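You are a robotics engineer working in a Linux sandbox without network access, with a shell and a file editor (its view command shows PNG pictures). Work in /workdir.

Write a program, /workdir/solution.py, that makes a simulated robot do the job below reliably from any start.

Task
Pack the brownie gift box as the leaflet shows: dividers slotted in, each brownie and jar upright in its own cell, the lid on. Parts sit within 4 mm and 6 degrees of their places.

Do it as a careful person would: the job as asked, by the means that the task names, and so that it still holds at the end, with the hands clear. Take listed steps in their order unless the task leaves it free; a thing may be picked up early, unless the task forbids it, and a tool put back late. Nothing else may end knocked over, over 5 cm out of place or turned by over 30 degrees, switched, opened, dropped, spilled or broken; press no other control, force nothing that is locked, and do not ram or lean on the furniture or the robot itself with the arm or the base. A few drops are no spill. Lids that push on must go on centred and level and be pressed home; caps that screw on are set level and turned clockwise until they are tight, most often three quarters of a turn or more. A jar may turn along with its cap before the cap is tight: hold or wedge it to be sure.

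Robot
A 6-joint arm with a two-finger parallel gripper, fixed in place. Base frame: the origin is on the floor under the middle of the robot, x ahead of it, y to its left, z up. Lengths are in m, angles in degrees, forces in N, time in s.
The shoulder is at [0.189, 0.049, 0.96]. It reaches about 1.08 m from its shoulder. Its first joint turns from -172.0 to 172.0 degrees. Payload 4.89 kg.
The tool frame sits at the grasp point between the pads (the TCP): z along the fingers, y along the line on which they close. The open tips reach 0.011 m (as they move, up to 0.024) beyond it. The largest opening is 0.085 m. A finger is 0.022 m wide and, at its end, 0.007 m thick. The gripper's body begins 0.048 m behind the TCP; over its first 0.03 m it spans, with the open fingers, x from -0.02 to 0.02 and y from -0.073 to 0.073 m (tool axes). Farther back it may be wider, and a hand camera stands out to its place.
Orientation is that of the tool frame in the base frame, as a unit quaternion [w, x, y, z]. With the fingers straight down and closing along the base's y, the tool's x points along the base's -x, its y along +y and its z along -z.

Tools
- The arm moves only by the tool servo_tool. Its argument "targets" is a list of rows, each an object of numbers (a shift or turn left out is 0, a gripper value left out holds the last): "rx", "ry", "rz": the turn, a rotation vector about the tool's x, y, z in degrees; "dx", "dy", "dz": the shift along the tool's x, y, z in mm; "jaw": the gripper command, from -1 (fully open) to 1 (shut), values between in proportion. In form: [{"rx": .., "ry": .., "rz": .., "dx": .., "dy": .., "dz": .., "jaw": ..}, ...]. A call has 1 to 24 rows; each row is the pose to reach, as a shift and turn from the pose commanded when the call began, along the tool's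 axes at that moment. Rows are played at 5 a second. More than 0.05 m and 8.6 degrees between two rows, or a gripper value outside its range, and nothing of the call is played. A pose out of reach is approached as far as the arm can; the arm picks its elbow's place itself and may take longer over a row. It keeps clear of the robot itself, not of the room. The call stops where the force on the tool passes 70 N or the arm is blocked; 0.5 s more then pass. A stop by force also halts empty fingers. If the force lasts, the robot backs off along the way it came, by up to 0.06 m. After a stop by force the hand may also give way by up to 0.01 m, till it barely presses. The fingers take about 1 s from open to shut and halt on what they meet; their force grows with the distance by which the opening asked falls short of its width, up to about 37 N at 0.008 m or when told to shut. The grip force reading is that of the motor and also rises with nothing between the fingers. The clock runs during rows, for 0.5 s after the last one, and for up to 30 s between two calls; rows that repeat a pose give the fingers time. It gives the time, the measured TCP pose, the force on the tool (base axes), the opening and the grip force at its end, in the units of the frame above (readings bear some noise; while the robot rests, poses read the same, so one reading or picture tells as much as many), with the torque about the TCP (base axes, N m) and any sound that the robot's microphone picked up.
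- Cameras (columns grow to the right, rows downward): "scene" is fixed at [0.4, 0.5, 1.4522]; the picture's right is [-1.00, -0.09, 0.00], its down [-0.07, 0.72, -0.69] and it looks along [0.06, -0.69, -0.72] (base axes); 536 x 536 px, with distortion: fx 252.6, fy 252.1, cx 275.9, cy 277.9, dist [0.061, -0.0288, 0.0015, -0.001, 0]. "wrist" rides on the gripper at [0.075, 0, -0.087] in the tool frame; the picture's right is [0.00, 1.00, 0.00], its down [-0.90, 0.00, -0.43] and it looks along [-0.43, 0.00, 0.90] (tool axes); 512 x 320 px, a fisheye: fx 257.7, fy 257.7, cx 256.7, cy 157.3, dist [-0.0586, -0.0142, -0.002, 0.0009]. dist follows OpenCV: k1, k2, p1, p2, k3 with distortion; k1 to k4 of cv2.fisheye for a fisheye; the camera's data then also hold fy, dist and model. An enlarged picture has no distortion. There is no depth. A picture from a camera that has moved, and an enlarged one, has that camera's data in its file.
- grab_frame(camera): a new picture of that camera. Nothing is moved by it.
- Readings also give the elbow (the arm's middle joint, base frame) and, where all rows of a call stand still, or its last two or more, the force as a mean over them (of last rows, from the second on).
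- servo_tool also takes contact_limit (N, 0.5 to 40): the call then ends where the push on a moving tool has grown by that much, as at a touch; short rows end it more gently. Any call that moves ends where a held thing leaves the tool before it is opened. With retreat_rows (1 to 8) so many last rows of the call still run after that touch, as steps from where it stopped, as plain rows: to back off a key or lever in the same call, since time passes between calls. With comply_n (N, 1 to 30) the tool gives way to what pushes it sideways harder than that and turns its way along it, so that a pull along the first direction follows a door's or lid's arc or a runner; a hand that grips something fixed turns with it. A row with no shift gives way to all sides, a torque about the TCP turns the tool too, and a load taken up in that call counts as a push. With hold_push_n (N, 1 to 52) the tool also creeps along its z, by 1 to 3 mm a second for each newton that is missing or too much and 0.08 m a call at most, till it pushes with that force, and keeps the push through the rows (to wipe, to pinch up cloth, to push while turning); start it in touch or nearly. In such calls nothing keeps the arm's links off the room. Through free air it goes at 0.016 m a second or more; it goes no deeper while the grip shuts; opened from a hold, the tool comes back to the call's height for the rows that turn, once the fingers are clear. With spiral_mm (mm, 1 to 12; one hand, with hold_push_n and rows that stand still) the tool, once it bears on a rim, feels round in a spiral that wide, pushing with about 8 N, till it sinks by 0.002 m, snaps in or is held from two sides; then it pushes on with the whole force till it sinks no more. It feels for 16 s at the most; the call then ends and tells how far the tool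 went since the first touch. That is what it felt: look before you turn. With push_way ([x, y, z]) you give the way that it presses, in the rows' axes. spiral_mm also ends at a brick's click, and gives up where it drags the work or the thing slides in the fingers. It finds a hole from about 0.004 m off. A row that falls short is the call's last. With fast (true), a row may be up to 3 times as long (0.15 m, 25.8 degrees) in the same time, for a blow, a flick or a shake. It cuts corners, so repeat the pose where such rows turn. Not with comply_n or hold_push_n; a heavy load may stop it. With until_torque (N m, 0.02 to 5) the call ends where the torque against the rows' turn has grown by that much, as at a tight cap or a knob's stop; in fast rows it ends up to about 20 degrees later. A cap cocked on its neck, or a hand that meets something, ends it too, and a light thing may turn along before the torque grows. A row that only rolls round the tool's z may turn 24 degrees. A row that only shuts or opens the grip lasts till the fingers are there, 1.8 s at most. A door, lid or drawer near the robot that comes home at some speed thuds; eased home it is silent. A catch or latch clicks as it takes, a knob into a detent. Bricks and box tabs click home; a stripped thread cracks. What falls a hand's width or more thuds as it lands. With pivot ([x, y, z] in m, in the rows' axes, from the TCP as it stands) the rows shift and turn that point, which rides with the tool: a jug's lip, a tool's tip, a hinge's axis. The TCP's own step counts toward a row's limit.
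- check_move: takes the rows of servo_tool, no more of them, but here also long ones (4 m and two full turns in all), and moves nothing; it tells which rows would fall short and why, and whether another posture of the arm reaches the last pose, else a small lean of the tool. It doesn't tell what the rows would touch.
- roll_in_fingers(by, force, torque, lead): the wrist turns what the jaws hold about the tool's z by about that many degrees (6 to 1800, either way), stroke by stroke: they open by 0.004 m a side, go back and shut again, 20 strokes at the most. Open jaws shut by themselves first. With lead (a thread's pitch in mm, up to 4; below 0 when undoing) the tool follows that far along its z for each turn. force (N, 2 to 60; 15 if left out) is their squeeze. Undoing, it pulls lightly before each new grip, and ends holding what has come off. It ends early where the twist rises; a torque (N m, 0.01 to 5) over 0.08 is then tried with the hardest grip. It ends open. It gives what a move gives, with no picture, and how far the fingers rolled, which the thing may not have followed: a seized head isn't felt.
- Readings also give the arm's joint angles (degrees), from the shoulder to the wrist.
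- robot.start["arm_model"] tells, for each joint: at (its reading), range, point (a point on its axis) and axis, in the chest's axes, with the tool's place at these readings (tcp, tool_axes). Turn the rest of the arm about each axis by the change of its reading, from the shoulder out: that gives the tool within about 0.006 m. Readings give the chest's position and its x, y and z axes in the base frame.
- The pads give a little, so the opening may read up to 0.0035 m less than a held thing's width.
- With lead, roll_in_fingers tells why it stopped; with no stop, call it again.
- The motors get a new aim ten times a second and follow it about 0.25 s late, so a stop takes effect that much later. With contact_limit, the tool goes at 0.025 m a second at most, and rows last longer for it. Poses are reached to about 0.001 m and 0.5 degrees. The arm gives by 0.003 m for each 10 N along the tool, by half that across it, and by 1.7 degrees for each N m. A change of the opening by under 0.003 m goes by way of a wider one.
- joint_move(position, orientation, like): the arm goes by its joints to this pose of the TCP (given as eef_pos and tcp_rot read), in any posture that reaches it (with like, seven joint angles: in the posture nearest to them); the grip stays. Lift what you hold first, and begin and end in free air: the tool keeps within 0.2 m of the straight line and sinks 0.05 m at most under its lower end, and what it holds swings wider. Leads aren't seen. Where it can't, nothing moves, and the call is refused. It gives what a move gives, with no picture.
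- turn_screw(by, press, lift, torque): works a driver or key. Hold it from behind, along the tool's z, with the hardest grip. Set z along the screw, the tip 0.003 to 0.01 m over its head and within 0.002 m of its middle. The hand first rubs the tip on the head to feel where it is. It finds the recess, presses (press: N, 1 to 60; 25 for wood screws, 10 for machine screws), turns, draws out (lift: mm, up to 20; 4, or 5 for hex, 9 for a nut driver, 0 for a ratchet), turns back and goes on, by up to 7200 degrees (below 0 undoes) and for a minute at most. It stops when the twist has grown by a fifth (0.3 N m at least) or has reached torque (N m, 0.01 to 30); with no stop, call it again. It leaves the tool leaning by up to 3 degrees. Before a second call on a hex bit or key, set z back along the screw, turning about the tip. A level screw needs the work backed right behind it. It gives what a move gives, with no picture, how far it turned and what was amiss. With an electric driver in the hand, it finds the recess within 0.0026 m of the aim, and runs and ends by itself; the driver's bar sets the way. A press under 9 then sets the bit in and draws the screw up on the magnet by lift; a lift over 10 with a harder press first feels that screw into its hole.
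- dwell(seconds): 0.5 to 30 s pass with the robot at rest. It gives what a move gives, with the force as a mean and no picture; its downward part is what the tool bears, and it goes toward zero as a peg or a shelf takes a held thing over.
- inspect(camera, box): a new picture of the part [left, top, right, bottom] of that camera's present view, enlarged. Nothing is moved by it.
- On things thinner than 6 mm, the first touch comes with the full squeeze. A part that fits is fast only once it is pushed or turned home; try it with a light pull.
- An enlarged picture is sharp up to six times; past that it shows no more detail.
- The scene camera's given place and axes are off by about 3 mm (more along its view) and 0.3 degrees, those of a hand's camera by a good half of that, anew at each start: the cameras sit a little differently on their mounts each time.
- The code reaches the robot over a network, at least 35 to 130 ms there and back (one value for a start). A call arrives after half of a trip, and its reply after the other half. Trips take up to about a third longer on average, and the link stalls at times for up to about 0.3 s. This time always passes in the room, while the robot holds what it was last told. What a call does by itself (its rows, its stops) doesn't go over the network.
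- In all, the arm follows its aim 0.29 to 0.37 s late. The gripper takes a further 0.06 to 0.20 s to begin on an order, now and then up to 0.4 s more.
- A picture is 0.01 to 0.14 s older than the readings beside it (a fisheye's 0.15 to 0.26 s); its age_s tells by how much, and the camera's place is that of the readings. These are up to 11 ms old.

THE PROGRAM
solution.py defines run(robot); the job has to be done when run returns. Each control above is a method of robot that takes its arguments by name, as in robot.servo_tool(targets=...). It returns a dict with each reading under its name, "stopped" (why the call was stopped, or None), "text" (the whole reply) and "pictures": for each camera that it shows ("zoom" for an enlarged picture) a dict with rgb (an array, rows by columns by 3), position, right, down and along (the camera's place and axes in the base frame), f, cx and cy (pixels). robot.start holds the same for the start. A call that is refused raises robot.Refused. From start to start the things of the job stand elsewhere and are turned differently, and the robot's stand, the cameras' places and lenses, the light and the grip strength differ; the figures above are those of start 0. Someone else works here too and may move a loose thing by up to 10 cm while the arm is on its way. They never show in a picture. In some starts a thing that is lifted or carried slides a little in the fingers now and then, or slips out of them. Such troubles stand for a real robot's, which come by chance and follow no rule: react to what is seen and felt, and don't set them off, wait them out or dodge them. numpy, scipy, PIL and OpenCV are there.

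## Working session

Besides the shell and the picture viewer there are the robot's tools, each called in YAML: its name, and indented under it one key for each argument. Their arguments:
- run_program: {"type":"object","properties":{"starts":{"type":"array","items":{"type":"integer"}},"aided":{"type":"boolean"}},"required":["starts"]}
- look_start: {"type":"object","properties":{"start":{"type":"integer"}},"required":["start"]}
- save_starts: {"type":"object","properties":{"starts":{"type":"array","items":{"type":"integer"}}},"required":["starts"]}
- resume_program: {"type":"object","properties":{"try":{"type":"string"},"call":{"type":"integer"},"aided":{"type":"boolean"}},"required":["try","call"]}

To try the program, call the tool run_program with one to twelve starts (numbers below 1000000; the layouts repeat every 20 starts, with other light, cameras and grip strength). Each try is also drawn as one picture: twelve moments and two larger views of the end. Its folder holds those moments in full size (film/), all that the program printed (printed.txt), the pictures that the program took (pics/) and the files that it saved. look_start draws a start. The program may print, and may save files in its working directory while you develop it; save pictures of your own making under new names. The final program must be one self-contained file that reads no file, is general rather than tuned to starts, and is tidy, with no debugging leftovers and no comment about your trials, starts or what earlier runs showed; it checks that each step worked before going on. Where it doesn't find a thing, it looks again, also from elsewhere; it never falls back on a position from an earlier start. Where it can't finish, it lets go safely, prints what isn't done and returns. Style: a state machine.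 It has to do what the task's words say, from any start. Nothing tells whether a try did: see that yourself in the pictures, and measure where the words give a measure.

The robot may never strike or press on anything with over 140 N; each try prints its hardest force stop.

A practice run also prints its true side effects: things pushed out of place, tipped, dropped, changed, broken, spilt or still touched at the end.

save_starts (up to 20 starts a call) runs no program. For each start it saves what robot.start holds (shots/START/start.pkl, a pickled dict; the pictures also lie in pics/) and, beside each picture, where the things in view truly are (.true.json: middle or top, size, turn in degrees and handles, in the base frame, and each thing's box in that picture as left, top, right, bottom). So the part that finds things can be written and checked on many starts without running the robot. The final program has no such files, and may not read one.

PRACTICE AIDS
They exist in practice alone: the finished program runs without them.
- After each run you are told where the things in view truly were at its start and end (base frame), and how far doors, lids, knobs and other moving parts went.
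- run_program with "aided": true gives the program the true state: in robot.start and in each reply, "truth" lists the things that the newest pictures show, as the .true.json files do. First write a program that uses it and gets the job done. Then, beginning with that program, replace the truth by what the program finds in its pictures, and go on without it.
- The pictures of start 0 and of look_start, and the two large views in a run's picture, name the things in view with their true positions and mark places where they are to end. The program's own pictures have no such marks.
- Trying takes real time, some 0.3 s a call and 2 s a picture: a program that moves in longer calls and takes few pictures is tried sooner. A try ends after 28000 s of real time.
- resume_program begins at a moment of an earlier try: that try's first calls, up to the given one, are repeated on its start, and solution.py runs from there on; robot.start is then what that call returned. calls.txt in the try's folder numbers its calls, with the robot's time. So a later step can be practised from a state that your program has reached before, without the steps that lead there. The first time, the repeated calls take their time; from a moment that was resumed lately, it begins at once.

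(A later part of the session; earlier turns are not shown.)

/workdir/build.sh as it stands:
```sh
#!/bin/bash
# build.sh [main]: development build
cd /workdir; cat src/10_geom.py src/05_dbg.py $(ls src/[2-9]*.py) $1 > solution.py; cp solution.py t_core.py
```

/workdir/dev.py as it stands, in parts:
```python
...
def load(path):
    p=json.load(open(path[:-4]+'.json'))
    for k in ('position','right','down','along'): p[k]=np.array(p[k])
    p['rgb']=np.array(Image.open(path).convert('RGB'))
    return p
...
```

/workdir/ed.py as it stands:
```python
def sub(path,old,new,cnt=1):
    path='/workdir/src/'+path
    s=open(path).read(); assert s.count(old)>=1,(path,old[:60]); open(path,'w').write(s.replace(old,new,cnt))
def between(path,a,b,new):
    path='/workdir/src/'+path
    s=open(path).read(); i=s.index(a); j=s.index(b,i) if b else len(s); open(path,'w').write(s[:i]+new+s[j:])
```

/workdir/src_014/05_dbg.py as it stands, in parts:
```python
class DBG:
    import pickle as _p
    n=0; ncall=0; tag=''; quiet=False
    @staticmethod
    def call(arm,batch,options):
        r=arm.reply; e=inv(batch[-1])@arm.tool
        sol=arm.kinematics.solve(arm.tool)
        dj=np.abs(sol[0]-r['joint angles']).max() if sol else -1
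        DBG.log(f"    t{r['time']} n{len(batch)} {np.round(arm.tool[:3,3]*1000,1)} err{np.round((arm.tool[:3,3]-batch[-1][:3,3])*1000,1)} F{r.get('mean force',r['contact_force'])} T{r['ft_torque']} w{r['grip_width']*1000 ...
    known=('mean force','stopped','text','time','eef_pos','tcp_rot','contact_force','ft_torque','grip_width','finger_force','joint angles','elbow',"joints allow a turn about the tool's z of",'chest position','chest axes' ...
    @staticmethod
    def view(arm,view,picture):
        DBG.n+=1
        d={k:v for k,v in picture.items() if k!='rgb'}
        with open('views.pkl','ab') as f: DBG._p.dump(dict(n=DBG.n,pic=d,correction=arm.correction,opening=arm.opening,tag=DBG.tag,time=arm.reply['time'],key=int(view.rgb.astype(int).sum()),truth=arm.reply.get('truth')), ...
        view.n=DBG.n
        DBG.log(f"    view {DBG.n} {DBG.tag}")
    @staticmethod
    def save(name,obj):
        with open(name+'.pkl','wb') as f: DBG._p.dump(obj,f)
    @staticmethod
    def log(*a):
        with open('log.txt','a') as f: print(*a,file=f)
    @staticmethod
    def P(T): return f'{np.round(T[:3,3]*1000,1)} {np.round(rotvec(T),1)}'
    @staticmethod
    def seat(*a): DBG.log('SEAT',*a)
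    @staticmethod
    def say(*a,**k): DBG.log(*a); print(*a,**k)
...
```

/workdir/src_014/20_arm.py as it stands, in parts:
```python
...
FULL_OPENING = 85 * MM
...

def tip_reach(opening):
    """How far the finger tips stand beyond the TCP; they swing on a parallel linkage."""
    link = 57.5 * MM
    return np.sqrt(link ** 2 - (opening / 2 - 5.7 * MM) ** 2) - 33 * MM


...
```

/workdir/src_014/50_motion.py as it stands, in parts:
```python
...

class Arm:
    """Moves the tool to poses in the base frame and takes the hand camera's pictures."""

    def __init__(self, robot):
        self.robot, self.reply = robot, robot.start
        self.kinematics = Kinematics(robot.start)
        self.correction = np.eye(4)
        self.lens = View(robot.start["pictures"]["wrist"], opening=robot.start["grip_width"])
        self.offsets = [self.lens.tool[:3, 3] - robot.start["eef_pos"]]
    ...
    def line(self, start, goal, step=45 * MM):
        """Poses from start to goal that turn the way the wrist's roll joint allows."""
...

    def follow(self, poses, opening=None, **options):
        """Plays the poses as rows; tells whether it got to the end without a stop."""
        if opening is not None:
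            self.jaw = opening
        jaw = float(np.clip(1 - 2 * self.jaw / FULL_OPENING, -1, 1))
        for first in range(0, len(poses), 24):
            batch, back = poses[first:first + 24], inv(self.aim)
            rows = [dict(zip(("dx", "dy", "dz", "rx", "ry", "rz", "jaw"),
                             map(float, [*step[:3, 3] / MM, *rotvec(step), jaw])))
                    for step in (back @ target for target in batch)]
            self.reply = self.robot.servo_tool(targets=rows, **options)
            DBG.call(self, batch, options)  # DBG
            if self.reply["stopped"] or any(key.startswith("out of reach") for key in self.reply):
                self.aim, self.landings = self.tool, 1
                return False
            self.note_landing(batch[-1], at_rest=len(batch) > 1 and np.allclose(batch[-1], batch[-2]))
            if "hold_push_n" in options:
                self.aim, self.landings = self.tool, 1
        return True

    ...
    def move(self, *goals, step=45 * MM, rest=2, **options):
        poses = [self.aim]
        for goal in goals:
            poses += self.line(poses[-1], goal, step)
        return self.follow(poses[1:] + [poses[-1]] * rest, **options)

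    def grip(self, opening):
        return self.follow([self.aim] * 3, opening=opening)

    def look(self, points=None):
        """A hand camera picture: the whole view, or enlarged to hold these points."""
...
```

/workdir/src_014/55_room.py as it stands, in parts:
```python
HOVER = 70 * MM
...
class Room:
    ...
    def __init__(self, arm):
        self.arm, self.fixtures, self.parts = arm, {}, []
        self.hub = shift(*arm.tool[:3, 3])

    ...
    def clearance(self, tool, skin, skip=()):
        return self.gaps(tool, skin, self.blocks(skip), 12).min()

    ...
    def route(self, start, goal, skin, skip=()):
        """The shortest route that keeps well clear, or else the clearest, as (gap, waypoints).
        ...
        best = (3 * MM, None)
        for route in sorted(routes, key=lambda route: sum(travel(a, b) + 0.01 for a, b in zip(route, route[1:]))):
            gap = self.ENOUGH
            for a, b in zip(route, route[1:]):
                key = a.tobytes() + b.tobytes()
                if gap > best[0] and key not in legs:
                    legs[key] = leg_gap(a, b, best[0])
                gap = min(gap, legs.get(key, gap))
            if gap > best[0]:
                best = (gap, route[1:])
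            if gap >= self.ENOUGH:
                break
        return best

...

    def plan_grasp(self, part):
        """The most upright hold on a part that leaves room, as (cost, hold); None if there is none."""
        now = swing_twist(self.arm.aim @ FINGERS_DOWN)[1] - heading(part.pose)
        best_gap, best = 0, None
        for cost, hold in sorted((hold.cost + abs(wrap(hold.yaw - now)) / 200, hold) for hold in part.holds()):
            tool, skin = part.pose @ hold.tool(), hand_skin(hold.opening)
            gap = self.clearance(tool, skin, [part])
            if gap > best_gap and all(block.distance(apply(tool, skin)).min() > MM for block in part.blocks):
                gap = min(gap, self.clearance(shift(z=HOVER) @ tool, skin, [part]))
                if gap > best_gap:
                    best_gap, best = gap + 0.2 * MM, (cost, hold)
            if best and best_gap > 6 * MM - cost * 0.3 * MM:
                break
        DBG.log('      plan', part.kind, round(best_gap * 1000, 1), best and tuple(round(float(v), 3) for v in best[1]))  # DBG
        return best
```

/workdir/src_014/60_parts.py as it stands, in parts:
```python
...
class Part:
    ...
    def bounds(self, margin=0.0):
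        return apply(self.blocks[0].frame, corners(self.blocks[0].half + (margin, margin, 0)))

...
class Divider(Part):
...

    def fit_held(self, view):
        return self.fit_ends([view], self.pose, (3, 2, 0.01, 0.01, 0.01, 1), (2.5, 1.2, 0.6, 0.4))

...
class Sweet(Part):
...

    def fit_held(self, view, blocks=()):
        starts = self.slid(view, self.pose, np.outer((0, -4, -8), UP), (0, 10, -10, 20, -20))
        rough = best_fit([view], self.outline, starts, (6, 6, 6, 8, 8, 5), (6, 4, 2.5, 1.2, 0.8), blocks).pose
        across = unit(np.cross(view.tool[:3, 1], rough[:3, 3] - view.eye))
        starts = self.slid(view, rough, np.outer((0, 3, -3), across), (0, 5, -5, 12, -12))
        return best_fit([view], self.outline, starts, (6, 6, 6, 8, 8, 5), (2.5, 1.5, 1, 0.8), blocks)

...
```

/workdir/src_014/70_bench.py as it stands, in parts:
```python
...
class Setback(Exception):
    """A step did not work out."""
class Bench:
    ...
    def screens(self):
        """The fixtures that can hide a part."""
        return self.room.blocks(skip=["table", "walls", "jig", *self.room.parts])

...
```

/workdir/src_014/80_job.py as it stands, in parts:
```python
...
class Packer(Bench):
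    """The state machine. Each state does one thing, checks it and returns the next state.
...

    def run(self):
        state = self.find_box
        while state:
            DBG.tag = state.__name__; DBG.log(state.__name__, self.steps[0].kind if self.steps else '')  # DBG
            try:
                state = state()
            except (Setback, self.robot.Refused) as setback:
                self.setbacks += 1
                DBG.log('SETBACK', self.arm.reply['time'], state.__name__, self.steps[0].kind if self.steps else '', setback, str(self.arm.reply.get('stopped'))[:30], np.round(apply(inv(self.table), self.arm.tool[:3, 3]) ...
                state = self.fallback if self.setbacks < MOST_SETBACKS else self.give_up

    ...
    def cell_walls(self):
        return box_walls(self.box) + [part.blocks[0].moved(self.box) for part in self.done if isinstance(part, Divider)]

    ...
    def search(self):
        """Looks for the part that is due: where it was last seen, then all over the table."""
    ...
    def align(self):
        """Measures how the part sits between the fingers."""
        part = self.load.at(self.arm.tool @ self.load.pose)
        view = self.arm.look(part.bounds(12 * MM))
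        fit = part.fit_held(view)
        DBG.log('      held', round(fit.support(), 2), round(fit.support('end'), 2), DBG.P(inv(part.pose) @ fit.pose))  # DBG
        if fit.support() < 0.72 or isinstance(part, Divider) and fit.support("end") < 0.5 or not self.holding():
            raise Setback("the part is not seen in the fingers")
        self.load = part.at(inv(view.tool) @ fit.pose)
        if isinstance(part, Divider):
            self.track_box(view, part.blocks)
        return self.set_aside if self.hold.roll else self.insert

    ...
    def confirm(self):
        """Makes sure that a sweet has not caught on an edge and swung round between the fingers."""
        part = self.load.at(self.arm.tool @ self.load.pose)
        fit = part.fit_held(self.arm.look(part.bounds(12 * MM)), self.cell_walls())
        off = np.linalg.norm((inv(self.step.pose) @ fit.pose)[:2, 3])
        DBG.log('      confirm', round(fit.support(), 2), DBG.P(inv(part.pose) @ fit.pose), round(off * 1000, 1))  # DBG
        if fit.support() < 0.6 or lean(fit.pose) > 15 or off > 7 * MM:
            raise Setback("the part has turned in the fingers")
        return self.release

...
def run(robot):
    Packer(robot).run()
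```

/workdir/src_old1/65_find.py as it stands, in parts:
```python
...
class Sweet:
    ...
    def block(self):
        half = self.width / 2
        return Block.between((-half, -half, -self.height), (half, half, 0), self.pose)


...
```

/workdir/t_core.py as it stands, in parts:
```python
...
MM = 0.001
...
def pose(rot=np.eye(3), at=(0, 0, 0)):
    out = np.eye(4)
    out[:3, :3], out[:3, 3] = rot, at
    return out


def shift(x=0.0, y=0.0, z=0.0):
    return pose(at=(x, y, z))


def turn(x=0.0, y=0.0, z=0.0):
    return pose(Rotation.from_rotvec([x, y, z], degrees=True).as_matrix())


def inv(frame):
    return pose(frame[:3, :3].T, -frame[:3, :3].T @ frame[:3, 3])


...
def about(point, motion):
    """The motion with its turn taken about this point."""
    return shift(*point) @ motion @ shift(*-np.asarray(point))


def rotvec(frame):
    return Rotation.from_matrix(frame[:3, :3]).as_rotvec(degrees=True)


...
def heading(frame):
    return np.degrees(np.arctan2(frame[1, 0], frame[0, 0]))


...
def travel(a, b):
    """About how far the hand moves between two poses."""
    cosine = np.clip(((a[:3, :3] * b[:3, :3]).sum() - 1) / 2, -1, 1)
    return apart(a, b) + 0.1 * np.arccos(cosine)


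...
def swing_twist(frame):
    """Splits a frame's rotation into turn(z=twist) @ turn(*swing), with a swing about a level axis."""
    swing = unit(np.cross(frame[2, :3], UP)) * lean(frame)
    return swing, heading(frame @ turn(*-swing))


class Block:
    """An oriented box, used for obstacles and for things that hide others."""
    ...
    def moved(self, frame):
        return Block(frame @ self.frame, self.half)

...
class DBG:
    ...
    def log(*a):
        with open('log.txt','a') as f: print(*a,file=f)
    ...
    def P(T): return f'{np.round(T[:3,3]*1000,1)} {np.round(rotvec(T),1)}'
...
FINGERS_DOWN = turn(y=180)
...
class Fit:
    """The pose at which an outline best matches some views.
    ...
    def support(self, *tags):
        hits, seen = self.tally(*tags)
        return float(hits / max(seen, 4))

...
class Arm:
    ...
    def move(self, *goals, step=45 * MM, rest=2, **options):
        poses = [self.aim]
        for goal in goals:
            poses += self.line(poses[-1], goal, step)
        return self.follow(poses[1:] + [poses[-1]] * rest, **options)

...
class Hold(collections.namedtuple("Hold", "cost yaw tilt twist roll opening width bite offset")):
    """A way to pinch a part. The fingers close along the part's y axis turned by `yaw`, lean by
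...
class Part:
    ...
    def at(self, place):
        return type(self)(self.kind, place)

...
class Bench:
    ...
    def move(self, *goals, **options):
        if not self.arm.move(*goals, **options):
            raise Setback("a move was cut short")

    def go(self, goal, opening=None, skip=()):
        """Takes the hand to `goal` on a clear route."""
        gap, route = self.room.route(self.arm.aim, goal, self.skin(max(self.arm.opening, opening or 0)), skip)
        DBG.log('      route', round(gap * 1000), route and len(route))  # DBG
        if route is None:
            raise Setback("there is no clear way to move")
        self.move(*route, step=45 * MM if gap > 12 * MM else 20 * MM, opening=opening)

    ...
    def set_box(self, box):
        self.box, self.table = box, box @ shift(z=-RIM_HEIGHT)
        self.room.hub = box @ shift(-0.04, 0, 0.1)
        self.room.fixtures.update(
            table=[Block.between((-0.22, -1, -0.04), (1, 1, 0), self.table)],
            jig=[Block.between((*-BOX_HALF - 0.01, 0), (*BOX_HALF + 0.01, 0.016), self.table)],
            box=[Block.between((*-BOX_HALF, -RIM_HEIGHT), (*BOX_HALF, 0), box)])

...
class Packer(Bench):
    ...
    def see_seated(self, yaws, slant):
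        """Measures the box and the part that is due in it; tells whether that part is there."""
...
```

```bash
cd /workdir && cat > /tmp/e.py <<'EOF'
from ed import *
between('80_job.py','        fit = part.fit_held(self.arm.look(part.bounds(12 * MM)), self.cell_walls())','            raise Setback("the part has turned','''        view = self.arm.look(part.bounds(12 * MM))
        fit = Fit([view], part.outline, part.pose, (1.5, 1.5, 1.5, 2, 2, 2), (2, 1.2, 0.8), self.cell_walls())
        DBG.log('      confirm', round(fit.support(), 2), DBG.P(inv(part.pose) @ fit.pose))  # DBG
        if fit.support() < 0.55:
''')
sub('60_parts.py','''    def fit_held(self, view, blocks=()):''','''    def fit_held(self, view):''')
sub('60_parts.py','''(6, 4, 2.5, 1.2, 0.8), blocks).pose''','''(6, 4, 2.5, 1.2, 0.8)).pose''')
sub('60_parts.py','''(2.5, 1.5, 1, 0.8), blocks)''','''(2.5, 1.5, 1, 0.8))''')
between('50_motion.py','    def follow(','            DBG.call','''    def path(self, goals, step=45 * MM):
        poses = [self.aim]
        for goal in goals:
            poses += self.line(poses[-1], goal, step)
        return poses[1:]

    def rows(self, poses):
        jaw = np.clip(1 - 2 * self.jaw / FULL_OPENING, -1, 1)
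        return [dict(zip(("dx", "dy", "dz", "rx", "ry", "rz", "jaw"),
                         map(float, [*step[:3, 3] / MM, *rotvec(step), jaw])))
                for step in (inv(self.aim) @ target for target in poses)]

    def reaches(self, *goals):
        """Asks the robot whether it gets through these poses without meeting itself or a limit."""
        poses = self.path(goals)
        stride = len(poses) // MOST_ROWS + 1
        answer = self.robot.check_move(targets=self.rows(poses[::-stride][::-1]))  # DBG
        if "would fall short" in answer: DBG.log('      NOREACH', DBG.P(goals[-1]), answer["text"][:120])  # DBG
        return "would fall short" not in answer  # DBG
        return "would fall short" not in self.robot.check_move(targets=self.rows(poses[::-stride][::-1]))

    def follow(self, poses, opening=None, **options):
        """Plays the poses as rows; tells whether it got to the end without a stop."""
        if opening is not None:
            self.jaw = opening
        for first in range(0, len(poses), MOST_ROWS):
            batch = poses[first:first + MOST_ROWS]
            self.reply = self.robot.servo_tool(targets=self.rows(batch), **options)
''')
between('50_motion.py','        poses = [self.aim]\n        for goal in goals:\n            poses += self.line(poses[-1], goal, step)\n        return self.follow','    def grip','''        poses = self.path(goals, step)
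        return self.follow(poses + [poses[-1]] * rest, **options)

''')
sub('50_motion.py','class Arm:','MOST_ROWS = 24\n\n\nclass Arm:')
sub('20_arm.py','''

def tip_reach''','''# The mast behind the arm and what it carries, from the arm's foot.
MAST = [Block.between((-0.4, -0.145, -0.4), (-0.095, 0, 0.7)), Block.between((-0.4, -0.2, 0.28), (-0.14, 0.04, 0.52))]


def tip_reach''')
sub('55_room.py','''        self.arm, self.fixtures, self.parts = arm, {}, []
''','''        self.arm, self.parts = arm, []
        self.fixtures = {"mast": [block.moved(shift(*arm.kinematics.foot)) for block in MAST]}
''')
sub('55_room.py','''            if gap > best[0]:
                best = (gap, route[1:])
            if gap >= self.ENOUGH:
                break
''','''            if gap > best[0] and self.arm.reaches(*route[1:]):
                best = (gap, route[1:])
            if best[0] >= self.ENOUGH:
                break
''')
sub('70_bench.py','skip=["table", "walls", "jig", *self','skip=["table", "walls", "jig", "mast", *self')
EOF
python3 /tmp/e.py; grep -n "roomiest" src/*.py
```

```text
src/55_room.py:91:    def roomiest(self, tools, skin):
src/70_bench.py:45:        self.go(self.room.roomiest(tools, self.skin(FULL_OPENING)), FULL_OPENING)
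```

```bash
cd /workdir && ls runs/014_start69 runs/014_start69/film | head -40; grep -h SEAT runs/014_start69/log.txt runs/014_start75/log.txt | cut -c5-60 | paste - - - ; grep -h -A1 "^insert" runs/014_start75/log.txt | head -0; grep "  insert" runs/014_start75/log.txt | cut -c1-110
```

```text
runs/014_start69:
box.pkl
calls.txt
film
film.png
log.txt
pics
printed.txt
solution.py
views.pkl

runs/014_start69/film:
00_0s.png
01_25s.png
02_75s.png
03_99s.png
04_125s.png
05_158s.png
06_212s.png
07_266s.png
08_332s.png
09_411s.png
10_540s.png
11_642s.png
 95 long 0.8 0.6 0.4 0 	 125 long 0.8 -0.6 -0.2 0 	 154 shor 0.7 -0.8 -0.6 0 
 197 shor 0.8 0.9 -0.3 0 	 225 shor 0.9 0.9 0.1 0 	 252 jar 1.0 -0.6 0.9 0 
 278 jar 1.0 -0.7 -0.4 0 	 305 toff 1.0 -1.7 1.2 0 	 332 toff 0.7 1.5 0.1 0 
 413 toff 0.8 0.5 -0.6 0 	 447 toff 1.0 -1.9 0.4 0 	 474 pist 1.0 -1.3 1.0 0 
 509 pist 0.9 -1.0 -2.0 3 	 536 rasp 0.8 0.9 0.7 0 	 562 rasp 0.9 -0.7 -0.8 0 
 587 blon 0.8 1.8 -1.5 3 	 614 blon 0.8 -0.9 0.6 0 	 642 lid 0.9 -0.2 1.1 0 
 98 long 0.8 0.2 -0.5 0 	 130 long 0.8 -0.2 -0.4 0 	 162 shor 0.9 0.2 -0.2 0 
 192 shor 0.9 -0.7 -0.1 0 	 222 shor 0.9 0.5 -0.0 0 	 250 jar 0.9 1.1 0.6 0 
 280 jar 0.9 1.3 0.0 0 	 310 toff 0.8 0.9 0.2 0 	 339 toff 0.9 -0.8 -0.2 0 
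 378 toff 1.0 1.0 -0.1 -7 	 394 toff 1.0 -0.3 -0.1 -7 	 410 toff 1.0 -0.2 -0.1 -6 
 426 toff 1.0 -0.2 -0.4 -4 	 462 toff 1.0 -1.5 0.8 5 	 478 toff 1.0 -0.9 0.4 3 
 506 pist 0.9 0.7 0.8 0 	 545 pist 0.9 1.1 1.0 0 	 573 rasp 0.9 0.8 0.9 0 
 610 rasp 0.9 -0.6 0.4 0 	 638 blon 0.7 -0.7 0.4 0 	 668 blon 0.9 2.1 -0.0 -1 
 696 lid 0.9 0.3 0.2 0 		
      insert True [-0.1  0.2  0. ] [-0.  -0.  -0.1] 0.0 [-1.4 -1.  10.9]
      insert True [ 0.5  0.5 -0. ] [ 0.   0.1 -0.1] 0.0 [-2.1  1.5 10.9]
      insert True [-0.2 -0.5 -0.3] [-0.2  0.   0.1] -0.3 [-1.4  0.7  9.8]
      insert True [-0.2 -0.4 -0.1] [-0.2 -0.1 -0.3] -0.1 [-2.1  1.  11.7]
      insert True [ 0.3  0.1 -0.1] [-0.1 -0.1 -0.3] -0.1 [-0.3  0.  12.4]
      insert True [ 0.4 -0.1 16.1] [-0.2 -0.2 -0.3] -0.2 [-0.1  0.5 -0.9]
      insert True [ 0.5  0.1 16.6] [ 0.2  0.  -0.2] 0.1 [-0.3  0.6 -0.9]
      insert True [-0.  -0.4 17.6] [-0.2 -0.1 -0.3] -0.6 [-0.5 -0.2 -0.3]
      insert True [ 0.   0.5 18.7] [ 0.  -0.  -0.1] 0.3 [0.4 0.4 0. ]
      insert True [ 0.2  0.1 17.4] [-0.2  0.   0.1] -0.2 [-0.4 -0.7 -1.3]
      insert True [-0.1 -0.3 19.7] [ 0.1 -0.2 -0.1] 0.8 [ 0.6  0.7 -0.5]
      insert True [ 0.3  0.1 18.9] [ 0.2 -0.1  0.2] 0.0 [ 0.8  0.  -1. ]
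      insert True [-0.3 -0.  18.9] [-0.1  0.2  0. ] 0.1 [ 0.2 -1.  -0.7]
      insert True [ 0.3 -0.4 20.5] [-0.  -0.3  0.1] 0.3 [ 0.5  0.4 -0.1]
      insert True [ 0.1  0.4 20.2] [-0.1 -0.   0.1] -0.4 [ 0.   0.4 -0.4]
      insert True [ 0.2  0.3 21.7] [ 0.2 -0.  -0.1] -0.0 [ 0.3 -0.7 -0.5]
      insert True [ 0.  -0.2 22.6] [-0.1  0.   0. ] 0.3 [-0.2 -0.7 -0.5]
      insert True [ 0.4  0.2 -0.6] [ 0.2 -0.1  0.2] -0.6 [-0.4  0.1  2.4]
```

```bash
cd /workdir && cat > /tmp/e.py <<'EOF'
from ed import *
between('55_room.py','    def roomiest(','    def plan_grasp','''    def reachable(self, *tools):
        upright = turn(z=swing_twist(tools[0] @ FINGERS_DOWN)[1]) @ FINGERS_DOWN
        return self.arm.reaches(self.hub @ pose(self.hub[:3, :3].T @ upright[:3, :3]), *tools)

    def roomiest(self, tools, skin, skip=()):
        """The first of these poses that has room to spare, or else the one with the most."""
        best_gap, best = 0, tools[0]
        for tool in tools:
            gap = self.clearance(tool, skin, skip)
            if gap > best_gap and self.reachable(tool):
                best_gap, best = gap, tool
            if best_gap >= self.ENOUGH:
                break
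        return best

''')
sub('55_room.py','self.arm.reaches(self.hub @ pose(self.hub[:3, :3].T @ upright[:3, :3]), *tools)','self.arm.reaches(shift(*self.hub[:3, 3]) @ upright, *tools)')
sub('55_room.py','''                gap = min(gap, self.clearance(shift(z=HOVER) @ tool, skin, [part]))
                if gap > best_gap:''','''                gap = min(gap, self.clearance(shift(z=HOVER) @ tool, skin, [part]))
                if gap > best_gap and self.reachable(shift(z=HOVER) @ tool, tool):''')
sub('05_dbg.py','''    @staticmethod
    def save(''','''    class Count:
        def __init__(s,r): s.r=r; s.start=r.start; s.Refused=r.Refused
        def __getattr__(s,n):
            f=getattr(s.r,n)
            def g(**k):
                out=f(**k)
                if n!='check_move' or DBG.count_checks: DBG.ncall+=1
                return out
            return g
    count_checks=True
    @staticmethod
    def snap(p,name):
        import copy
        d={k:v for k,v in p.__dict__.items() if k not in('robot','arm','room','views','fallback')}
        strip=lambda q:(type(q).__name__,q.kind,q.pose) if isinstance(q,Part) else [strip(x) for x in q] if isinstance(q,list) else q
        def flat(q):
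            if isinstance(q,Part): return ('PART',type(q).__name__,q.kind,q.pose)
            if isinstance(q,Block): return ('BLOCK',q.frame,q.half)
            if isinstance(q,Hold): return ('HOLD',*q)
            if isinstance(q,list): return [flat(x) for x in q]
            if isinstance(q,dict): return {k:flat(x) for k,x in q.items()}
            return q
        a=p.arm
        with open('states.pkl','ab') as f: DBG._p.dump(flat(dict(call=DBG.ncall,state=name,p=d,room=dict(parts=p.room.parts,fixtures=p.room.fixtures,hub=p.room.hub),arm=dict(correction=a.correction,offsets=a.offsets,aim=a.aim,jaw=a.jaw,landings=a.landings))),f)
    @staticmethod
    def restore(robot,run,call,state=None):
        import glob,re,types
        def back(q):
            if isinstance(q,tuple) and q and isinstance(q[0],str):
                if q[0]=='PART': return globals()[q[1]](q[2],q[3])
                if q[0]=='BLOCK': return Block(q[1],q[2])
                if q[0]=='HOLD': return Hold(*q[1:])
            if isinstance(q,list): return [back(x) for x in q]
            if isinstance(q,dict): return {k:back(x) for k,x in q.items()}
            return q
        with open(f'/workdir/runs/{run}/states.pkl','rb') as f:
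            while True:
                s=DBG._p.load(f)
                if s['call']==call and state in(None,s['state']): break
        s=back(s); n=int(re.search(r'start(\\d+)',run).group(1))
        st=DBG._p.load(open(f'/workdir/runs/{run}/start.pkl','rb'))
        p=Packer(types.SimpleNamespace(start=st,Refused=KeyError)); DBG.ncall=call
        if robot: p.robot=p.arm.robot=DBG.Count(robot); p.arm.reply=robot.start
        p.__dict__.update(s['p']); p.room.__dict__.update(s['room']); p.arm.__dict__.update(s['arm']); p.fallback=p.recover
        DBG.save('start',st); DBG.save('box',(p.box,p.arm.correction))
        return p,getattr(p,s['state'])
    @staticmethod
    def save(''')
sub('80_job.py','''    def run(self):
        state = self.find_box
        while state:
            DBG.tag = state.__name__; DBG.log(state.__name__, self.steps[0].kind if self.steps else '')  # DBG''','''    def run(self, state):
        while state:
            DBG.tag = state.__name__; DBG.log(state.__name__, self.steps[0].kind if self.steps else '', f'#{DBG.ncall}'); DBG.snap(self, state.__name__)  # DBG''')
sub('80_job.py','''    Packer(robot).run()''','''    DBG.save('start', robot.start); robot = DBG.Count(robot)  # DBG
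    packer = Packer(robot)
    packer.run(packer.find_box)''')
EOF
python3 /tmp/e.py; grep -n -A9 "^centre" runs/014_start75/log.txt | cut -c1-200 | head -40; grep " 378\.[0-9] s\| 377\.[0-9] s" runs/014_start75/calls.txt; head -3 runs/018_start3/calls.txt; tail -2 runs/018_start3/calls.txt
```

```text
433:centre toffee
434-      route 20 1
435-    t381.0 n7 [660.1 -16.2 827.3] err[-0.9 -0.3 -0. ] F[0.0, 0.11, 0.01] T[0.01, 0.05, -0.02] w0.2 g17.2    
436-    t383.5 n8 [660.7 -16.9 804.2] err[-0.3 -1.   0.4] F[0.09, 0.2, 0.14] T[-0.01, 0.02, -0.04] w0.2 g16.9 {'contact_limit': 3}   
437-    t385.5 n6 [660.8 -16.9 802. ] err[-0.2 -0.9 -1.9] F[-0.56, 0.11, 3.28] T[-0.02, 0.0, -0.03] w0.2 g12.2 {'hold_push_n': 4}   
438-    t388.3 n10 [665.8 -16.5 802.1] err[-0.1  0.4  0.1] F[-1.52, 0.07, 4.26] T[-0.01, 0.03, -0.03] w0.2 g12.2 {'hold_push_n': 4}   
439-    t390.4 n7 [663.4 -16.3 802.2] err[0.6 0.2 0.1] F[2.28, -0.08, 3.7] T[0.01, -0.07, 0.01] w0.2 g11.9 {'hold_push_n': 4}   
440-    t392.2 n5 [662.8 -16.  840.9] err[-0.6  0.3 -1.3] F[0.3, -0.1, -0.5] T[0.01, 0.04, 0.03] w0.2 g16.9    
441-check toffee
442-      route 20 1
--
448:centre toffee
449-      route 20 1
450-    t396.8 n7 [658.6 -15.7 827.2] err[-1.2  0.3 -0.1] F[0.11, 0.16, -0.04] T[0.02, 0.02, -0.02] w0.0 g16.8    
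451-    t399.2 n8 [659.8 -16.  802.8] err[-0.  0. -1.] F[-0.09, 0.06, -0.06] T[0.01, -0.01, -0.01] w0.0 g17.1 {'contact_limit': 3}   
452-    t401.2 n6 [659.9 -15.8 802.1] err[ 0.1  0.2 -1.5] F[-0.38, 0.21, 3.13] T[0.0, 0.04, 0.02] w0.0 g12.3 {'hold_push_n': 4}   
453-    t404.0 n10 [655.1 -15.6 802.1] err[0.9 0.1 0. ] F[2.11, 0.21, 3.93] T[-0.01, -0.03, 0.04] w0.0 g17.1 {'hold_push_n': 4}   
454-    t406.2 n7 [657.  -15.9 802. ] err[-1.1 -0.3 -0.1] F[-1.24, 0.13, 3.63] T[-0.03, 0.02, -0.01] w0.0 g12.0 {'hold_push_n': 4}   
455-    t408.0 n5 [657.2 -15.8 840.1] err[ 0.2  0.1 -1.9] F[0.0, 0.1, 0.9] T[0.01, 0.0, 0.01] w0.0 g17.4    
456-check toffee
457-      route 20 1
--
463:centre toffee
464-      route 20 1
465-    t412.4 n7 [660.1 -15.6 826.4] err[ 0.   0.4 -0.9] F[-0.06, -0.08, -0.15] T[0.04, 0.0, -0.01] w0.0 g15.7    
466-    t414.9 n8 [660.1 -15.5 803.2] err[ 0.   0.5 -0.6] F[0.02, 0.05, -0.01] T[-0.01, 0.01, 0.01] w0.0 g15.3 {'contact_limit': 3}   
467-    t416.9 n6 [659.9 -15.5 802.1] err[-0.2  0.4 -1.6] F[-0.6, 0.13, 3.38] T[-0.02, 0.02, -0.01] w0.0 g12.4 {'hold_push_n': 4}   
468-    t419.7 n10 [654.4 -15.7 801.9] err[ 0.4 -0.3 -0.2] F[1.73, 0.13, 4.01] T[0.0, -0.04, 0.02] w0.0 g12.2 {'hold_push_n': 4}   
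469-    t421.9 n7 [656.6 -16.1 802.2] err[-0.8 -0.4  0.3] F[-2.49, -0.27, 4.18] T[0.01, 0.07, 0.0] w0.0 g12.0 {'hold_push_n': 4}   
470-    t423.6 n5 [656.2 -15.7 840.4] err[-0.4  0.4 -1.8] F[-0.8, 0.0, -0.1] T[-0.02, 0.0, 0.0] w0.0 g16.1    
471-check toffee
472-      route 20 1
--
517:centre toffee
518-      route 20 1
519-    t464.8 n6 [ 658.7 -165.   826.9] err[ 0.  -0.  -0.3] F[0.06, -0.12, -0.18] T[0.0, -0.03, -0.03] w0.0 g16.0    
520-    t467.2 n8 [ 658.5 -165.   803.5] err[-0.2 -0.  -0.2] F[0.42, -0.07, 0.21] T[0.03, -0.02, 0.01] w0.0 g15.8 {'contact_limit': 3}   
521-    t469.2 n6 [ 658.7 -165.1  802. ] err[ 0.1 -0.1 -1.7] F[-0.82, 0.4, 3.72] T[-0.03, 0.02, -0.03] w0.0 g12.1 {'hold_push_n': 4}   
522-    t471.8 n9 [ 655.2 -165.7  802. ] err[1.  0.2 0. ] F[2.74, -0.05, 3.69] T[-0.06, 0.01, 0.03] w0.0 g12.3 {'hold_push_n': 4}   
523-    t474.0 n7 [ 656.6 -165.6  802. ] err[-1.6  0.1 -0. ] F[-2.31, -0.29, 4.43] T[-0.06, 0.05, -0.01] w0.0 g12.1 {'hold_push_n': 4}   
193 378.5 s servo_tool
194 378.6 s inspect
195 378.6 s inspect
1 4.2 s servo_tool
2 4.2 s check_move
3 4.3 s check_move
150 12.8 s check_move
151 12.8 s check_move
```

```bash
cd /workdir && cat > main_tw.py <<'EOF'

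import pickle, types
def run(robot):
    R = '/workdir/runs/014_start75'
    st = pickle.load(open('/workdir/shots/15/start.pkl', 'rb'))
    p = Packer(types.SimpleNamespace(start=st)); p.robot = p.arm.robot = robot; a = p.arm; a.reply = robot.start
    box, a.correction = pickle.load(open(R + '/box.pkl', 'rb')); p.set_box(box); p.white = np.array([.03, -.06])
    a.reply = robot.dwell(seconds=.5); a.offsets = []; a.offsets.append(np.zeros(3)); a.look(); a.offsets = a.offsets[1:]; a.aim = a.tool; a.jaw = a.opening
    p.done, p.steps = p.steps[:9], p.steps[9:]
    def measure(tag):
        p.see_seated([heading(p.box)], 0); e = inv(p.step.pose) @ p.part.pose
        print(tag, np.round(e[:2, 3] * 1000, 1), round(heading(e), 1))
    def twist(goal, opening, force, at=(0, 0)):
        yaw = swing_twist(a.aim @ FINGERS_DOWN)[1] - heading(p.part.pose)
        touch = p.part.pose @ shift(*at) @ turn(z=90 * round(yaw / 90)) @ shift(z=tip_reach(opening)) @ FINGERS_DOWN
        p.go(shift(z=25 * MM) @ touch, opening)
        p.move(shift(z=1.5 * MM) @ touch, step=6 * MM, contact_limit=3)
        a.follow([a.aim] * 6, hold_push_n=force)
        g = goal @ inv(p.part.pose) @ a.aim
        rows = [shift(*(a.aim[:3, 3] + s * (g[:3, 3] - a.aim[:3, 3]))) @ turn(z=s * heading(goal @ inv(p.part.pose))) @ pose(a.aim[:3, :3]) for s in np.linspace(0, 1, 8)[1:]]
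        a.follow(rows + rows[-1:] * 2, hold_push_n=force)
        p.move(shift(z=40 * MM) @ a.aim, step=20 * MM, rest=0)
    measure('start')
    twist(p.step.pose, 24 * MM, 4); measure('open 4N -> 0')
    twist(p.step.pose @ turn(z=6), 24 * MM, 4); measure('open 4N -> 6')
    twist(p.step.pose, 24 * MM, 2); measure('open 2N -> 0')
    twist(p.step.pose @ shift(2 * MM, 2 * MM) @ turn(z=-3), 24 * MM, 4); measure('open 4N -> 2,2,-3')
    twist(p.step.pose, 24 * MM, 4); measure('open 4N -> 0')
EOF
./build.sh main_tw.py
```

```text
(no output)
```

resume_program:
  try: "014_start75"
  call: 195

```text
start 75: the program crashed; ended at 444 s after 54 calls; force stops 0; side effects: gb box is still touched; picture: runs/019_start75/film.png
truly, at the start (base frame, m): long gold divider middle [0.578, 0.253, 0.762], turned -6.0 degrees; long gold divider middle [0.575, 0.217, 0.762], turned -6.0 degrees; short gold divider middle [0.571, 0.182, 0.762], turned -6.0 degrees; short gold divider middle [0.568, 0.146, 0.762], turned -6.0 degrees; short gold divider middle [0.564, 0.11, 0.762], turned -6.0 degrees; toffee sauce jar middle [0.674, -0.354, 0.763], turned 112.0 degrees; toffee sauce jar middle [0.808, -0.16, 0.757], turned 52.0 degrees; toffee brownie middle [0.896, -0.509, 0.755], turned -40.0 degrees; toffee brownie middle [0.508, -0.036, 0.755], turned -4.0 degrees; toffee brownie middle [0.505, -0.25, 0.758], turned -21.0 degrees; toffee brownie middle [0.616, -0.512, 0.755], turned 134.0 degrees; pistachio brownie middle [0.649, -0.26, 0.761], turned -165.0 degrees; pistachio brownie middle [0.508, -0.499, 0.755], turned -129.0 degrees; raspberry brownie middle [0.718, -0.509, 0.755], turned 168.0 degrees; raspberry brownie middle [0.536, -0.118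, 0.757], turned -169.0 degrees; blondie middle [0.793, -0.302, 0.761], turned 11.0 degrees
truly, at the end (base frame, m): long gold divider middle [0.635, -0.089, 0.765], turned -90.0 degrees; long gold divider middle [0.685, -0.089, 0.765], turned -90.0 degrees; short gold divider middle [0.66, -0.089, 0.765], turned 0.0 degrees; short gold divider middle [0.659, -0.139, 0.765], turned 0.0 degrees; short gold divider middle [0.66, -0.039, 0.765], turned 0.0 degrees; toffee sauce jar middle [0.661, -0.114, 0.765], turned 106.0 degrees; toffee sauce jar middle [0.661, -0.064, 0.765], turned 54.0 degrees; toffee brownie middle [0.661, -0.014, 0.763], turned -96.0 degrees; toffee brownie middle [0.71, -0.064, 0.763], turned 0.0 degrees; toffee brownie middle [0.609, -0.114, 0.763], turned 0.0 degrees; pistachio brownie middle [0.649, -0.26, 0.761], turned -165.0 degrees; raspberry brownie middle [0.536, -0.118, 0.757], turned -169.0 degrees; blondie middle [0.793, -0.302, 0.761], turned 11.0 degrees; blondie middle [0.708, -0.431, 0.761], turned 178.0 degrees; brown box lid middle [0.85, 0.189, 0.759], turned 146.0 degrees; cream gift box middle [0.66, -0.089, 0.765], turned -90.0 degrees
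start [1.3 0.2] -7.7
open 4N -> 0 [1.  0.1] -7.7
open 4N -> 6 [1.2 0.1] -7.4
open 2N -> 0 [1.1 0.1] -7.4
open 4N -> 2,2,-3 [1.8 0.2] -4.3
Traceback (most recent call last):
  File "solution.py", line 1897, in run
    twist(p.step.pose, 24 * MM, 4); measure('open 4N -> 0')
    ~~~~~^^^^^^^^^^^^^^^^^^^^^^^^^
  File "solution.py", line 1886, in twist
    p.move(shift(z=1.5 * MM) @ touch, step=6 * MM, contact_limit=3)
    ~~~~~~^^^^^^^^^^^^^^^^^^^^^^^^^^^^^^^^^^^^^^^^^^^^^^^^^^^^^^^^^
  File "solution.py", line 1340, in move
    raise Setback("a move was cut short")
<run_path>.Setback: a move was cut short
```

```bash
cd /workdir && cut -c1-220 runs/019_start75/log.txt | grep -v "route\|view\|track"
```

```text
    t384.1 n16 [712.1 -15.9 880. ] err[ 0.4 -0.2 -0.6] F[0.11, 0.03, 0.02] T[-0.02, 0.0, 0.04] w85.2 g0.0    
SEAT 384 toff 0.9 1.3 0.2 -8 
    t386.7 n7 [660.8 -15.7 827.9] err[-0.5  0.1  0.6] F[-0.12, -0.03, -0.05] T[0.0, 0.02, 0.0] w24.3 g0.0    
    t389.2 n8 [660.5 -15.6 804.2] err[-0.8  0.2  0.4] F[-0.13, -0.31, 0.55] T[0.01, 0.03, 0.02] w24.3 g0.0 {'contact_limit': 3}   
    t391.2 n6 [660.6 -15.6 803.9] err[-0.5  0.1  0. ] F[-0.78, -0.04, 3.85] T[0.13, 0.03, 0.02] w24.3 g0.7 {'hold_push_n': 4}   
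    t393.8 n9 [659.4 -15.9 802.4] err[ 0.1 -0.  -1.5] F[0.06, -0.29, 4.12] T[-0.07, -0.02, -0.08] w24.3 g0.1 {'hold_push_n': 4}   
    t395.5 n5 [660.1 -15.9 841. ] err[ 0.7  0.  -1.4] F[-0.7, -0.1, 0.0] T[0.0, 0.01, -0.01] w24.3 g0.1    
    t397.7 n6 [711.1 -15.6 879.6] err[-0.6  0.4 -0.9] F[-0.31, -0.06, 0.33] T[-0.01, -0.03, 0.03] w85.4 g0.2    
SEAT 398 toff 1.0 1.0 0.1 -8 
    t400.3 n7 [661.1 -14.9 826. ] err[ 0.1  0.5 -1.2] F[-0.31, 0.05, -0.14] T[-0.02, -0.02, -0.05] w24.0 g0.1    
    t402.8 n8 [661.6 -15.6 803.6] err[ 0.6 -0.2 -0.1] F[0.43, -0.44, 0.83] T[0.0, -0.01, 0.05] w24.0 g0.2 {'contact_limit': 3}   
    t404.7 n6 [661.7 -15.7 802.6] err[ 0.6 -0.2 -1.1] F[0.35, -1.75, 3.29] T[0.06, 0.02, 0.0] w23.6 g0.0 {'hold_push_n': 4}   
    t407.3 n9 [660.4 -15.9 801.9] err[-0.3 -0.2 -0.7] F[-0.98, 0.0, 4.63] T[0.01, 0.04, -0.02] w23.9 g0.1 {'hold_push_n': 4}   
    t409.1 n5 [660.2 -15.5 840.8] err[-0.2  0.4 -1.1] F[-0.5, 0.6, -0.8] T[0.0, 0.02, 0.0] w23.9 g0.1    
    t411.5 n7 [711.4 -14.9 878.8] err[-0.3  0.7 -1.7] F[0.0, -0.31, 0.15] T[0.02, -0.01, -0.02] w85.1 g0.1    
SEAT 412 toff 1.0 1.2 0.1 -7 
    t414.1 n7 [661.  -15.5 827.7] err[ 0.1 -0.4  0.5] F[-0.14, -0.01, -0.07] T[0.01, 0.02, 0.0] w23.8 g0.1    
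    t416.6 n8 [660.7 -15.2 803. ] err[-0.2 -0.1 -0.7] F[0.18, 0.03, 0.04] T[-0.01, -0.03, -0.02] w23.8 g0.0 {'contact_limit': 3}   
    t418.6 n6 [660.7 -15.2 802.5] err[-0.1 -0.1 -1.1] F[0.58, -1.35, 1.74] T[0.03, 0.01, 0.0] w23.4 g0.0 {'hold_push_n': 2}   
    t421.2 n9 [659.  -15.  802.2] err[-0.5  0.3 -0.3] F[0.66, -1.1, 2.87] T[0.03, 0.0, 0.0] w23.4 g0.0 {'hold_push_n': 2}   
    t423.0 n5 [658.9 -15.3 841.3] err[-0.1 -0.3 -0.9] F[-0.3, 0.4, -1.1] T[-0.02, 0.01, 0.02] w24.2 g0.1    
    t425.1 n6 [711.7 -14.8 879.6] err[ 0.3  0.2 -0.9] F[-0.13, -0.1, 0.14] T[-0.03, -0.02, 0.01] w85.1 g0.0    
SEAT 425 toff 0.9 1.1 0.1 -7 
    t427.8 n7 [660.3 -14.7 827.8] err[-0.2 -0.   0.6] F[-0.1, 0.34, -0.07] T[0.01, -0.01, -0.01] w23.5 g0.0    
    t430.3 n8 [661.1 -14.7 803.2] err[ 0.6 -0.  -0.5] F[0.22, -0.7, 0.92] T[0.01, -0.01, -0.02] w23.5 g0.0 {'contact_limit': 3}   
    t432.2 n6 [661.4 -15.2 802.4] err[ 0.8 -0.5 -1.2] F[0.07, -1.39, 2.68] T[0.04, 0.0, 0.03] w23.1 g0.1 {'hold_push_n': 4}   
    t434.8 n9 [662.6 -13.8 802.2] err[ 0.2 -0.5 -0.2] F[0.95, -2.1, 4.41] T[-0.03, 0.01, -0.06] w23.1 g0.1 {'hold_push_n': 4}   
    t436.6 n5 [662.1 -12.8 840.9] err[-0.5  1.  -1.3] F[-0.8, -0.5, 0.2] T[0.03, -0.03, 0.01] w23.6 g0.0    
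    t438.8 n6 [710.  -14.  879.1] err[-1.1  0.8 -1.4] F[-0.17, -0.02, 0.44] T[-0.01, 0.0, -0.01] w85.2 g0.1    
SEAT 439 toff 0.8 1.8 0.2 -4 
    t441.2 n6 [661.6 -14.3 826.8] err[ 0.4  0.1 -0.4] F[0.28, -0.07, 0.02] T[0.03, 0.01, -0.02] w23.7 g0.0    
    t443.5 n8 [660.9 -13.6 804. ] err[-0.3  0.8  0.3] F[-0.02, -0.54, 2.17] T[-0.01, 0.02, -0.01] w23.7 g0.1 {'contact_limit': 3}  stopped in row 8: the force on the tool changed by as much as was asked; the commanded po
```

```bash
cd /workdir && python3 - <<'EOF'
import glob,re,numpy as np
rows=[]
for run in sorted(glob.glob('runs/01[234]*')):
    log=open(run+'/log.txt').read().split('\n'); st=None
    for i,l in enumerate(log):
        if l.startswith('grasp'):
            m=re.search(r'plan (\w+) ([\d.]+) \((.*)\)',log[i+1])
            if m: hold=eval(m.group(3))
        if l.startswith('      held'): held=l[11:]
        if l.startswith('      insert'): ins=l; drop=float(re.findall(r'\[([^\]]*)\]',l)[0].split()[2])
        if l.startswith('release'): st=i
        if l.startswith('SEAT') and st:
            f=l.split()
            if f[2] in('toff','pist','rasp','blon'): rows.append((run[-2:],f[2],hold[2],hold[3],drop,float(f[4]),float(f[5]),int(f[6]),held,log[st-3 if 'confirm' in log[st-1] else st-1]))
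            st=None
Y=np.array([r[7] for r in rows]); print(len(rows),[(k,(abs(Y)==k).sum()) for k in range(9)])
for r in rows:
    if abs(r[7])>=3: print(r[:9])
for t in (0,10,20,30,40,50):
    R=[r for r in rows if abs(r[2])==t]; print(t,len(R),np.mean([abs(r[7])>=3 for r in R]) if R else '')
D=np.array([r[4] for r in rows]); 
for a,b in((0,18),(18,19.5),(19.5,21),(21,40)): k=(D>=a)&(D<b); print(a,b,k.sum(),(abs(Y[k])>=3).mean().round(2))
EOF
```

```text
161 [(0, np.int64(106)), (1, np.int64(33)), (2, np.int64(13)), (3, np.int64(5)), (4, np.int64(2)), (5, np.int64(1)), (6, np.int64(0)), (7, np.int64(1)), (8, np.int64(0))]
('41', 'toff', 0.0, 0.0, 18.2, -1.0, -0.4, 3, '1.0 0.0 [-0.7 -0.2  0.4] [-0.1 -0.1 -0.1]')
('42', 'pist', 0.0, 0.0, 19.0, -0.5, -0.5, -3, '0.96 0.0 [ 0.3 -0.  -0.2] [ 0.1  0.5 -0.1]')
('42', 'rasp', -20.0, 12.0, 17.1, -0.9, 2.0, 3, '0.99 0.0 [-1.1  0.5 -1. ] [ 2.1 -2.6 -7.5]')
('44', 'pist', 0.0, 0.0, 19.7, 0.5, 0.1, 4, '0.99 0.0 [ 0.5 -0.2  0.8] [-0.2  0.7 -0.9]')
('68', 'toff', 0.0, 0.0, 19.3, 0.3, 0.8, -4, '1.0 0.0 [0.3 0.2 0.7] [ 0.3 -0.   0.2]')
('69', 'pist', 30.0, 12.0, 20.6, -1.0, -2.0, 3, '0.92 0.0 [ 0.1  0.2 -0.6] [-1.4  3.  -1.9]')
('69', 'blon', 0.0, 0.0, 21.8, 1.8, -1.5, 3, '0.89 0.0 [ 0.3  0.2 -0.3] [-0.7 -0.2 -0.4]')
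('75', 'toff', 40.0, -12.0, 17.4, 1.0, -0.1, -7, '0.95 0.0 [-0.   0.  -0.5] [-0.1  0.1  5.1]')
('75', 'toff', 30.0, 24.0, 19.7, -1.5, 0.8, 5, '1.0 0.0 [-4.9  0.   0.6] [-0.4  0.7 -1.1]')
0 121 0.04132231404958678
10 4 0.0
20 15 0.06666666666666667
30 19 0.10526315789473684
40 1 1.0
50 1 0.0
0 18 23 0.09
18 19.5 56 0.05
19.5 21 46 0.07
21 40 36 0.03
```

```bash
cd /workdir && python3 - <<'EOF'
s=open('main_tw.py').read()
s=s[:s.index('    def twist(')]+'''    def square(at, way, force, spin=1.0):
        e = inv(p.step.pose) @ p.part.pose; sg = -np.sign(heading(e))
        f = p.step.pose
        touch = p.part.pose @ shift(at[0] * MM, sg * at[1] * MM) @ shift(z=tip_reach(0)) @ FINGERS_DOWN
        touch = min((touch, touch @ turn(z=180)), key=lambda t: travel(t, a.aim))
        p.go(shift(z=25 * MM) @ touch, 0.0)
        a.move(shift(z=1.5 * MM) @ touch, step=6 * MM, contact_limit=3)
        a.follow([a.aim] * 6, hold_push_n=force)
        d = f[:3, :3] @ np.array([way[0], sg * way[1], 0]) * MM
        a.move(shift(*d) @ about(a.aim[:3, 3], turn(z=-heading(e) * spin)) @ a.aim, step=MM, hold_push_n=force)
        p.move(shift(z=40 * MM) @ a.aim, step=20 * MM, rest=0)
    measure('start')
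    square((-3, -11), (7, -3), 4); measure('corner 4N')
    if abs(heading(inv(p.step.pose) @ p.part.pose)) > 2: square((-3, -11), (7, -3), 8); measure('corner 8N')
'''
open('main_tw.py','w').write(s)
EOF
./build.sh main_tw.py
```

```text
(no output)
```

resume_program:
  try: "014_start75"
  call: 195

```text
start 75: the program ran to its end; ended at 398 s after 18 calls; force stops 0; side effects: none; picture: runs/020_start75/film.png
truly, at the start (base frame, m): long gold divider middle [0.578, 0.253, 0.762], turned -6.0 degrees; long gold divider middle [0.575, 0.217, 0.762], turned -6.0 degrees; short gold divider middle [0.571, 0.182, 0.762], turned -6.0 degrees; short gold divider middle [0.568, 0.146, 0.762], turned -6.0 degrees; short gold divider middle [0.564, 0.11, 0.762], turned -6.0 degrees; toffee sauce jar middle [0.674, -0.354, 0.763], turned 112.0 degrees; toffee sauce jar middle [0.808, -0.16, 0.757], turned 52.0 degrees; toffee brownie middle [0.896, -0.509, 0.755], turned -40.0 degrees; toffee brownie middle [0.508, -0.036, 0.755], turned -4.0 degrees; toffee brownie middle [0.505, -0.25, 0.758], turned -21.0 degrees; toffee brownie middle [0.616, -0.512, 0.755], turned 134.0 degrees; pistachio brownie middle [0.649, -0.26, 0.761], turned -165.0 degrees; pistachio brownie middle [0.508, -0.499, 0.755], turned -129.0 degrees; raspberry brownie middle [0.718, -0.509, 0.755], turned 168.0 degrees; raspberry brownie middle [0.536, -0.118, 0.757], turned -169.0 degrees; blondie middle [0.793, -0.302, 0.761], turned 11.0 degrees
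truly, at the end (base frame, m): long gold divider middle [0.636, -0.09, 0.765], turned -90.0 degrees; long gold divider middle [0.686, -0.09, 0.765], turned -90.0 degrees; short gold divider middle [0.661, -0.09, 0.765], turned 0.0 degrees; short gold divider middle [0.661, -0.14, 0.765], turned 0.0 degrees; short gold divider middle [0.661, -0.04, 0.765], turned 0.0 degrees; toffee sauce jar middle [0.662, -0.115, 0.765], turned 106.0 degrees; toffee sauce jar middle [0.662, -0.065, 0.765], turned 54.0 degrees; toffee brownie middle [0.664, -0.018, 0.763], turned -90.0 degrees; toffee brownie middle [0.711, -0.065, 0.763], turned 0.0 degrees; toffee brownie middle [0.61, -0.115, 0.763], turned 0.0 degrees; toffee brownie middle [0.616, -0.512, 0.755], turned 134.0 degrees; pistachio brownie middle [0.649, -0.26, 0.761], turned -165.0 degrees; raspberry brownie middle [0.718, -0.509, 0.755], turned 168.0 degrees; raspberry brownie middle [0.536, -0.118, 0.757], turned -169.0 degrees; blondie middle [0.793, -0.302, 0.761], turned 11.0 degrees; blondie middle [0.708, -0.431, 0.761], turned 178.0 degrees
start [0.9 0. ] -7.7
corner 4N [ 3.4 -2.8] -0.3
```

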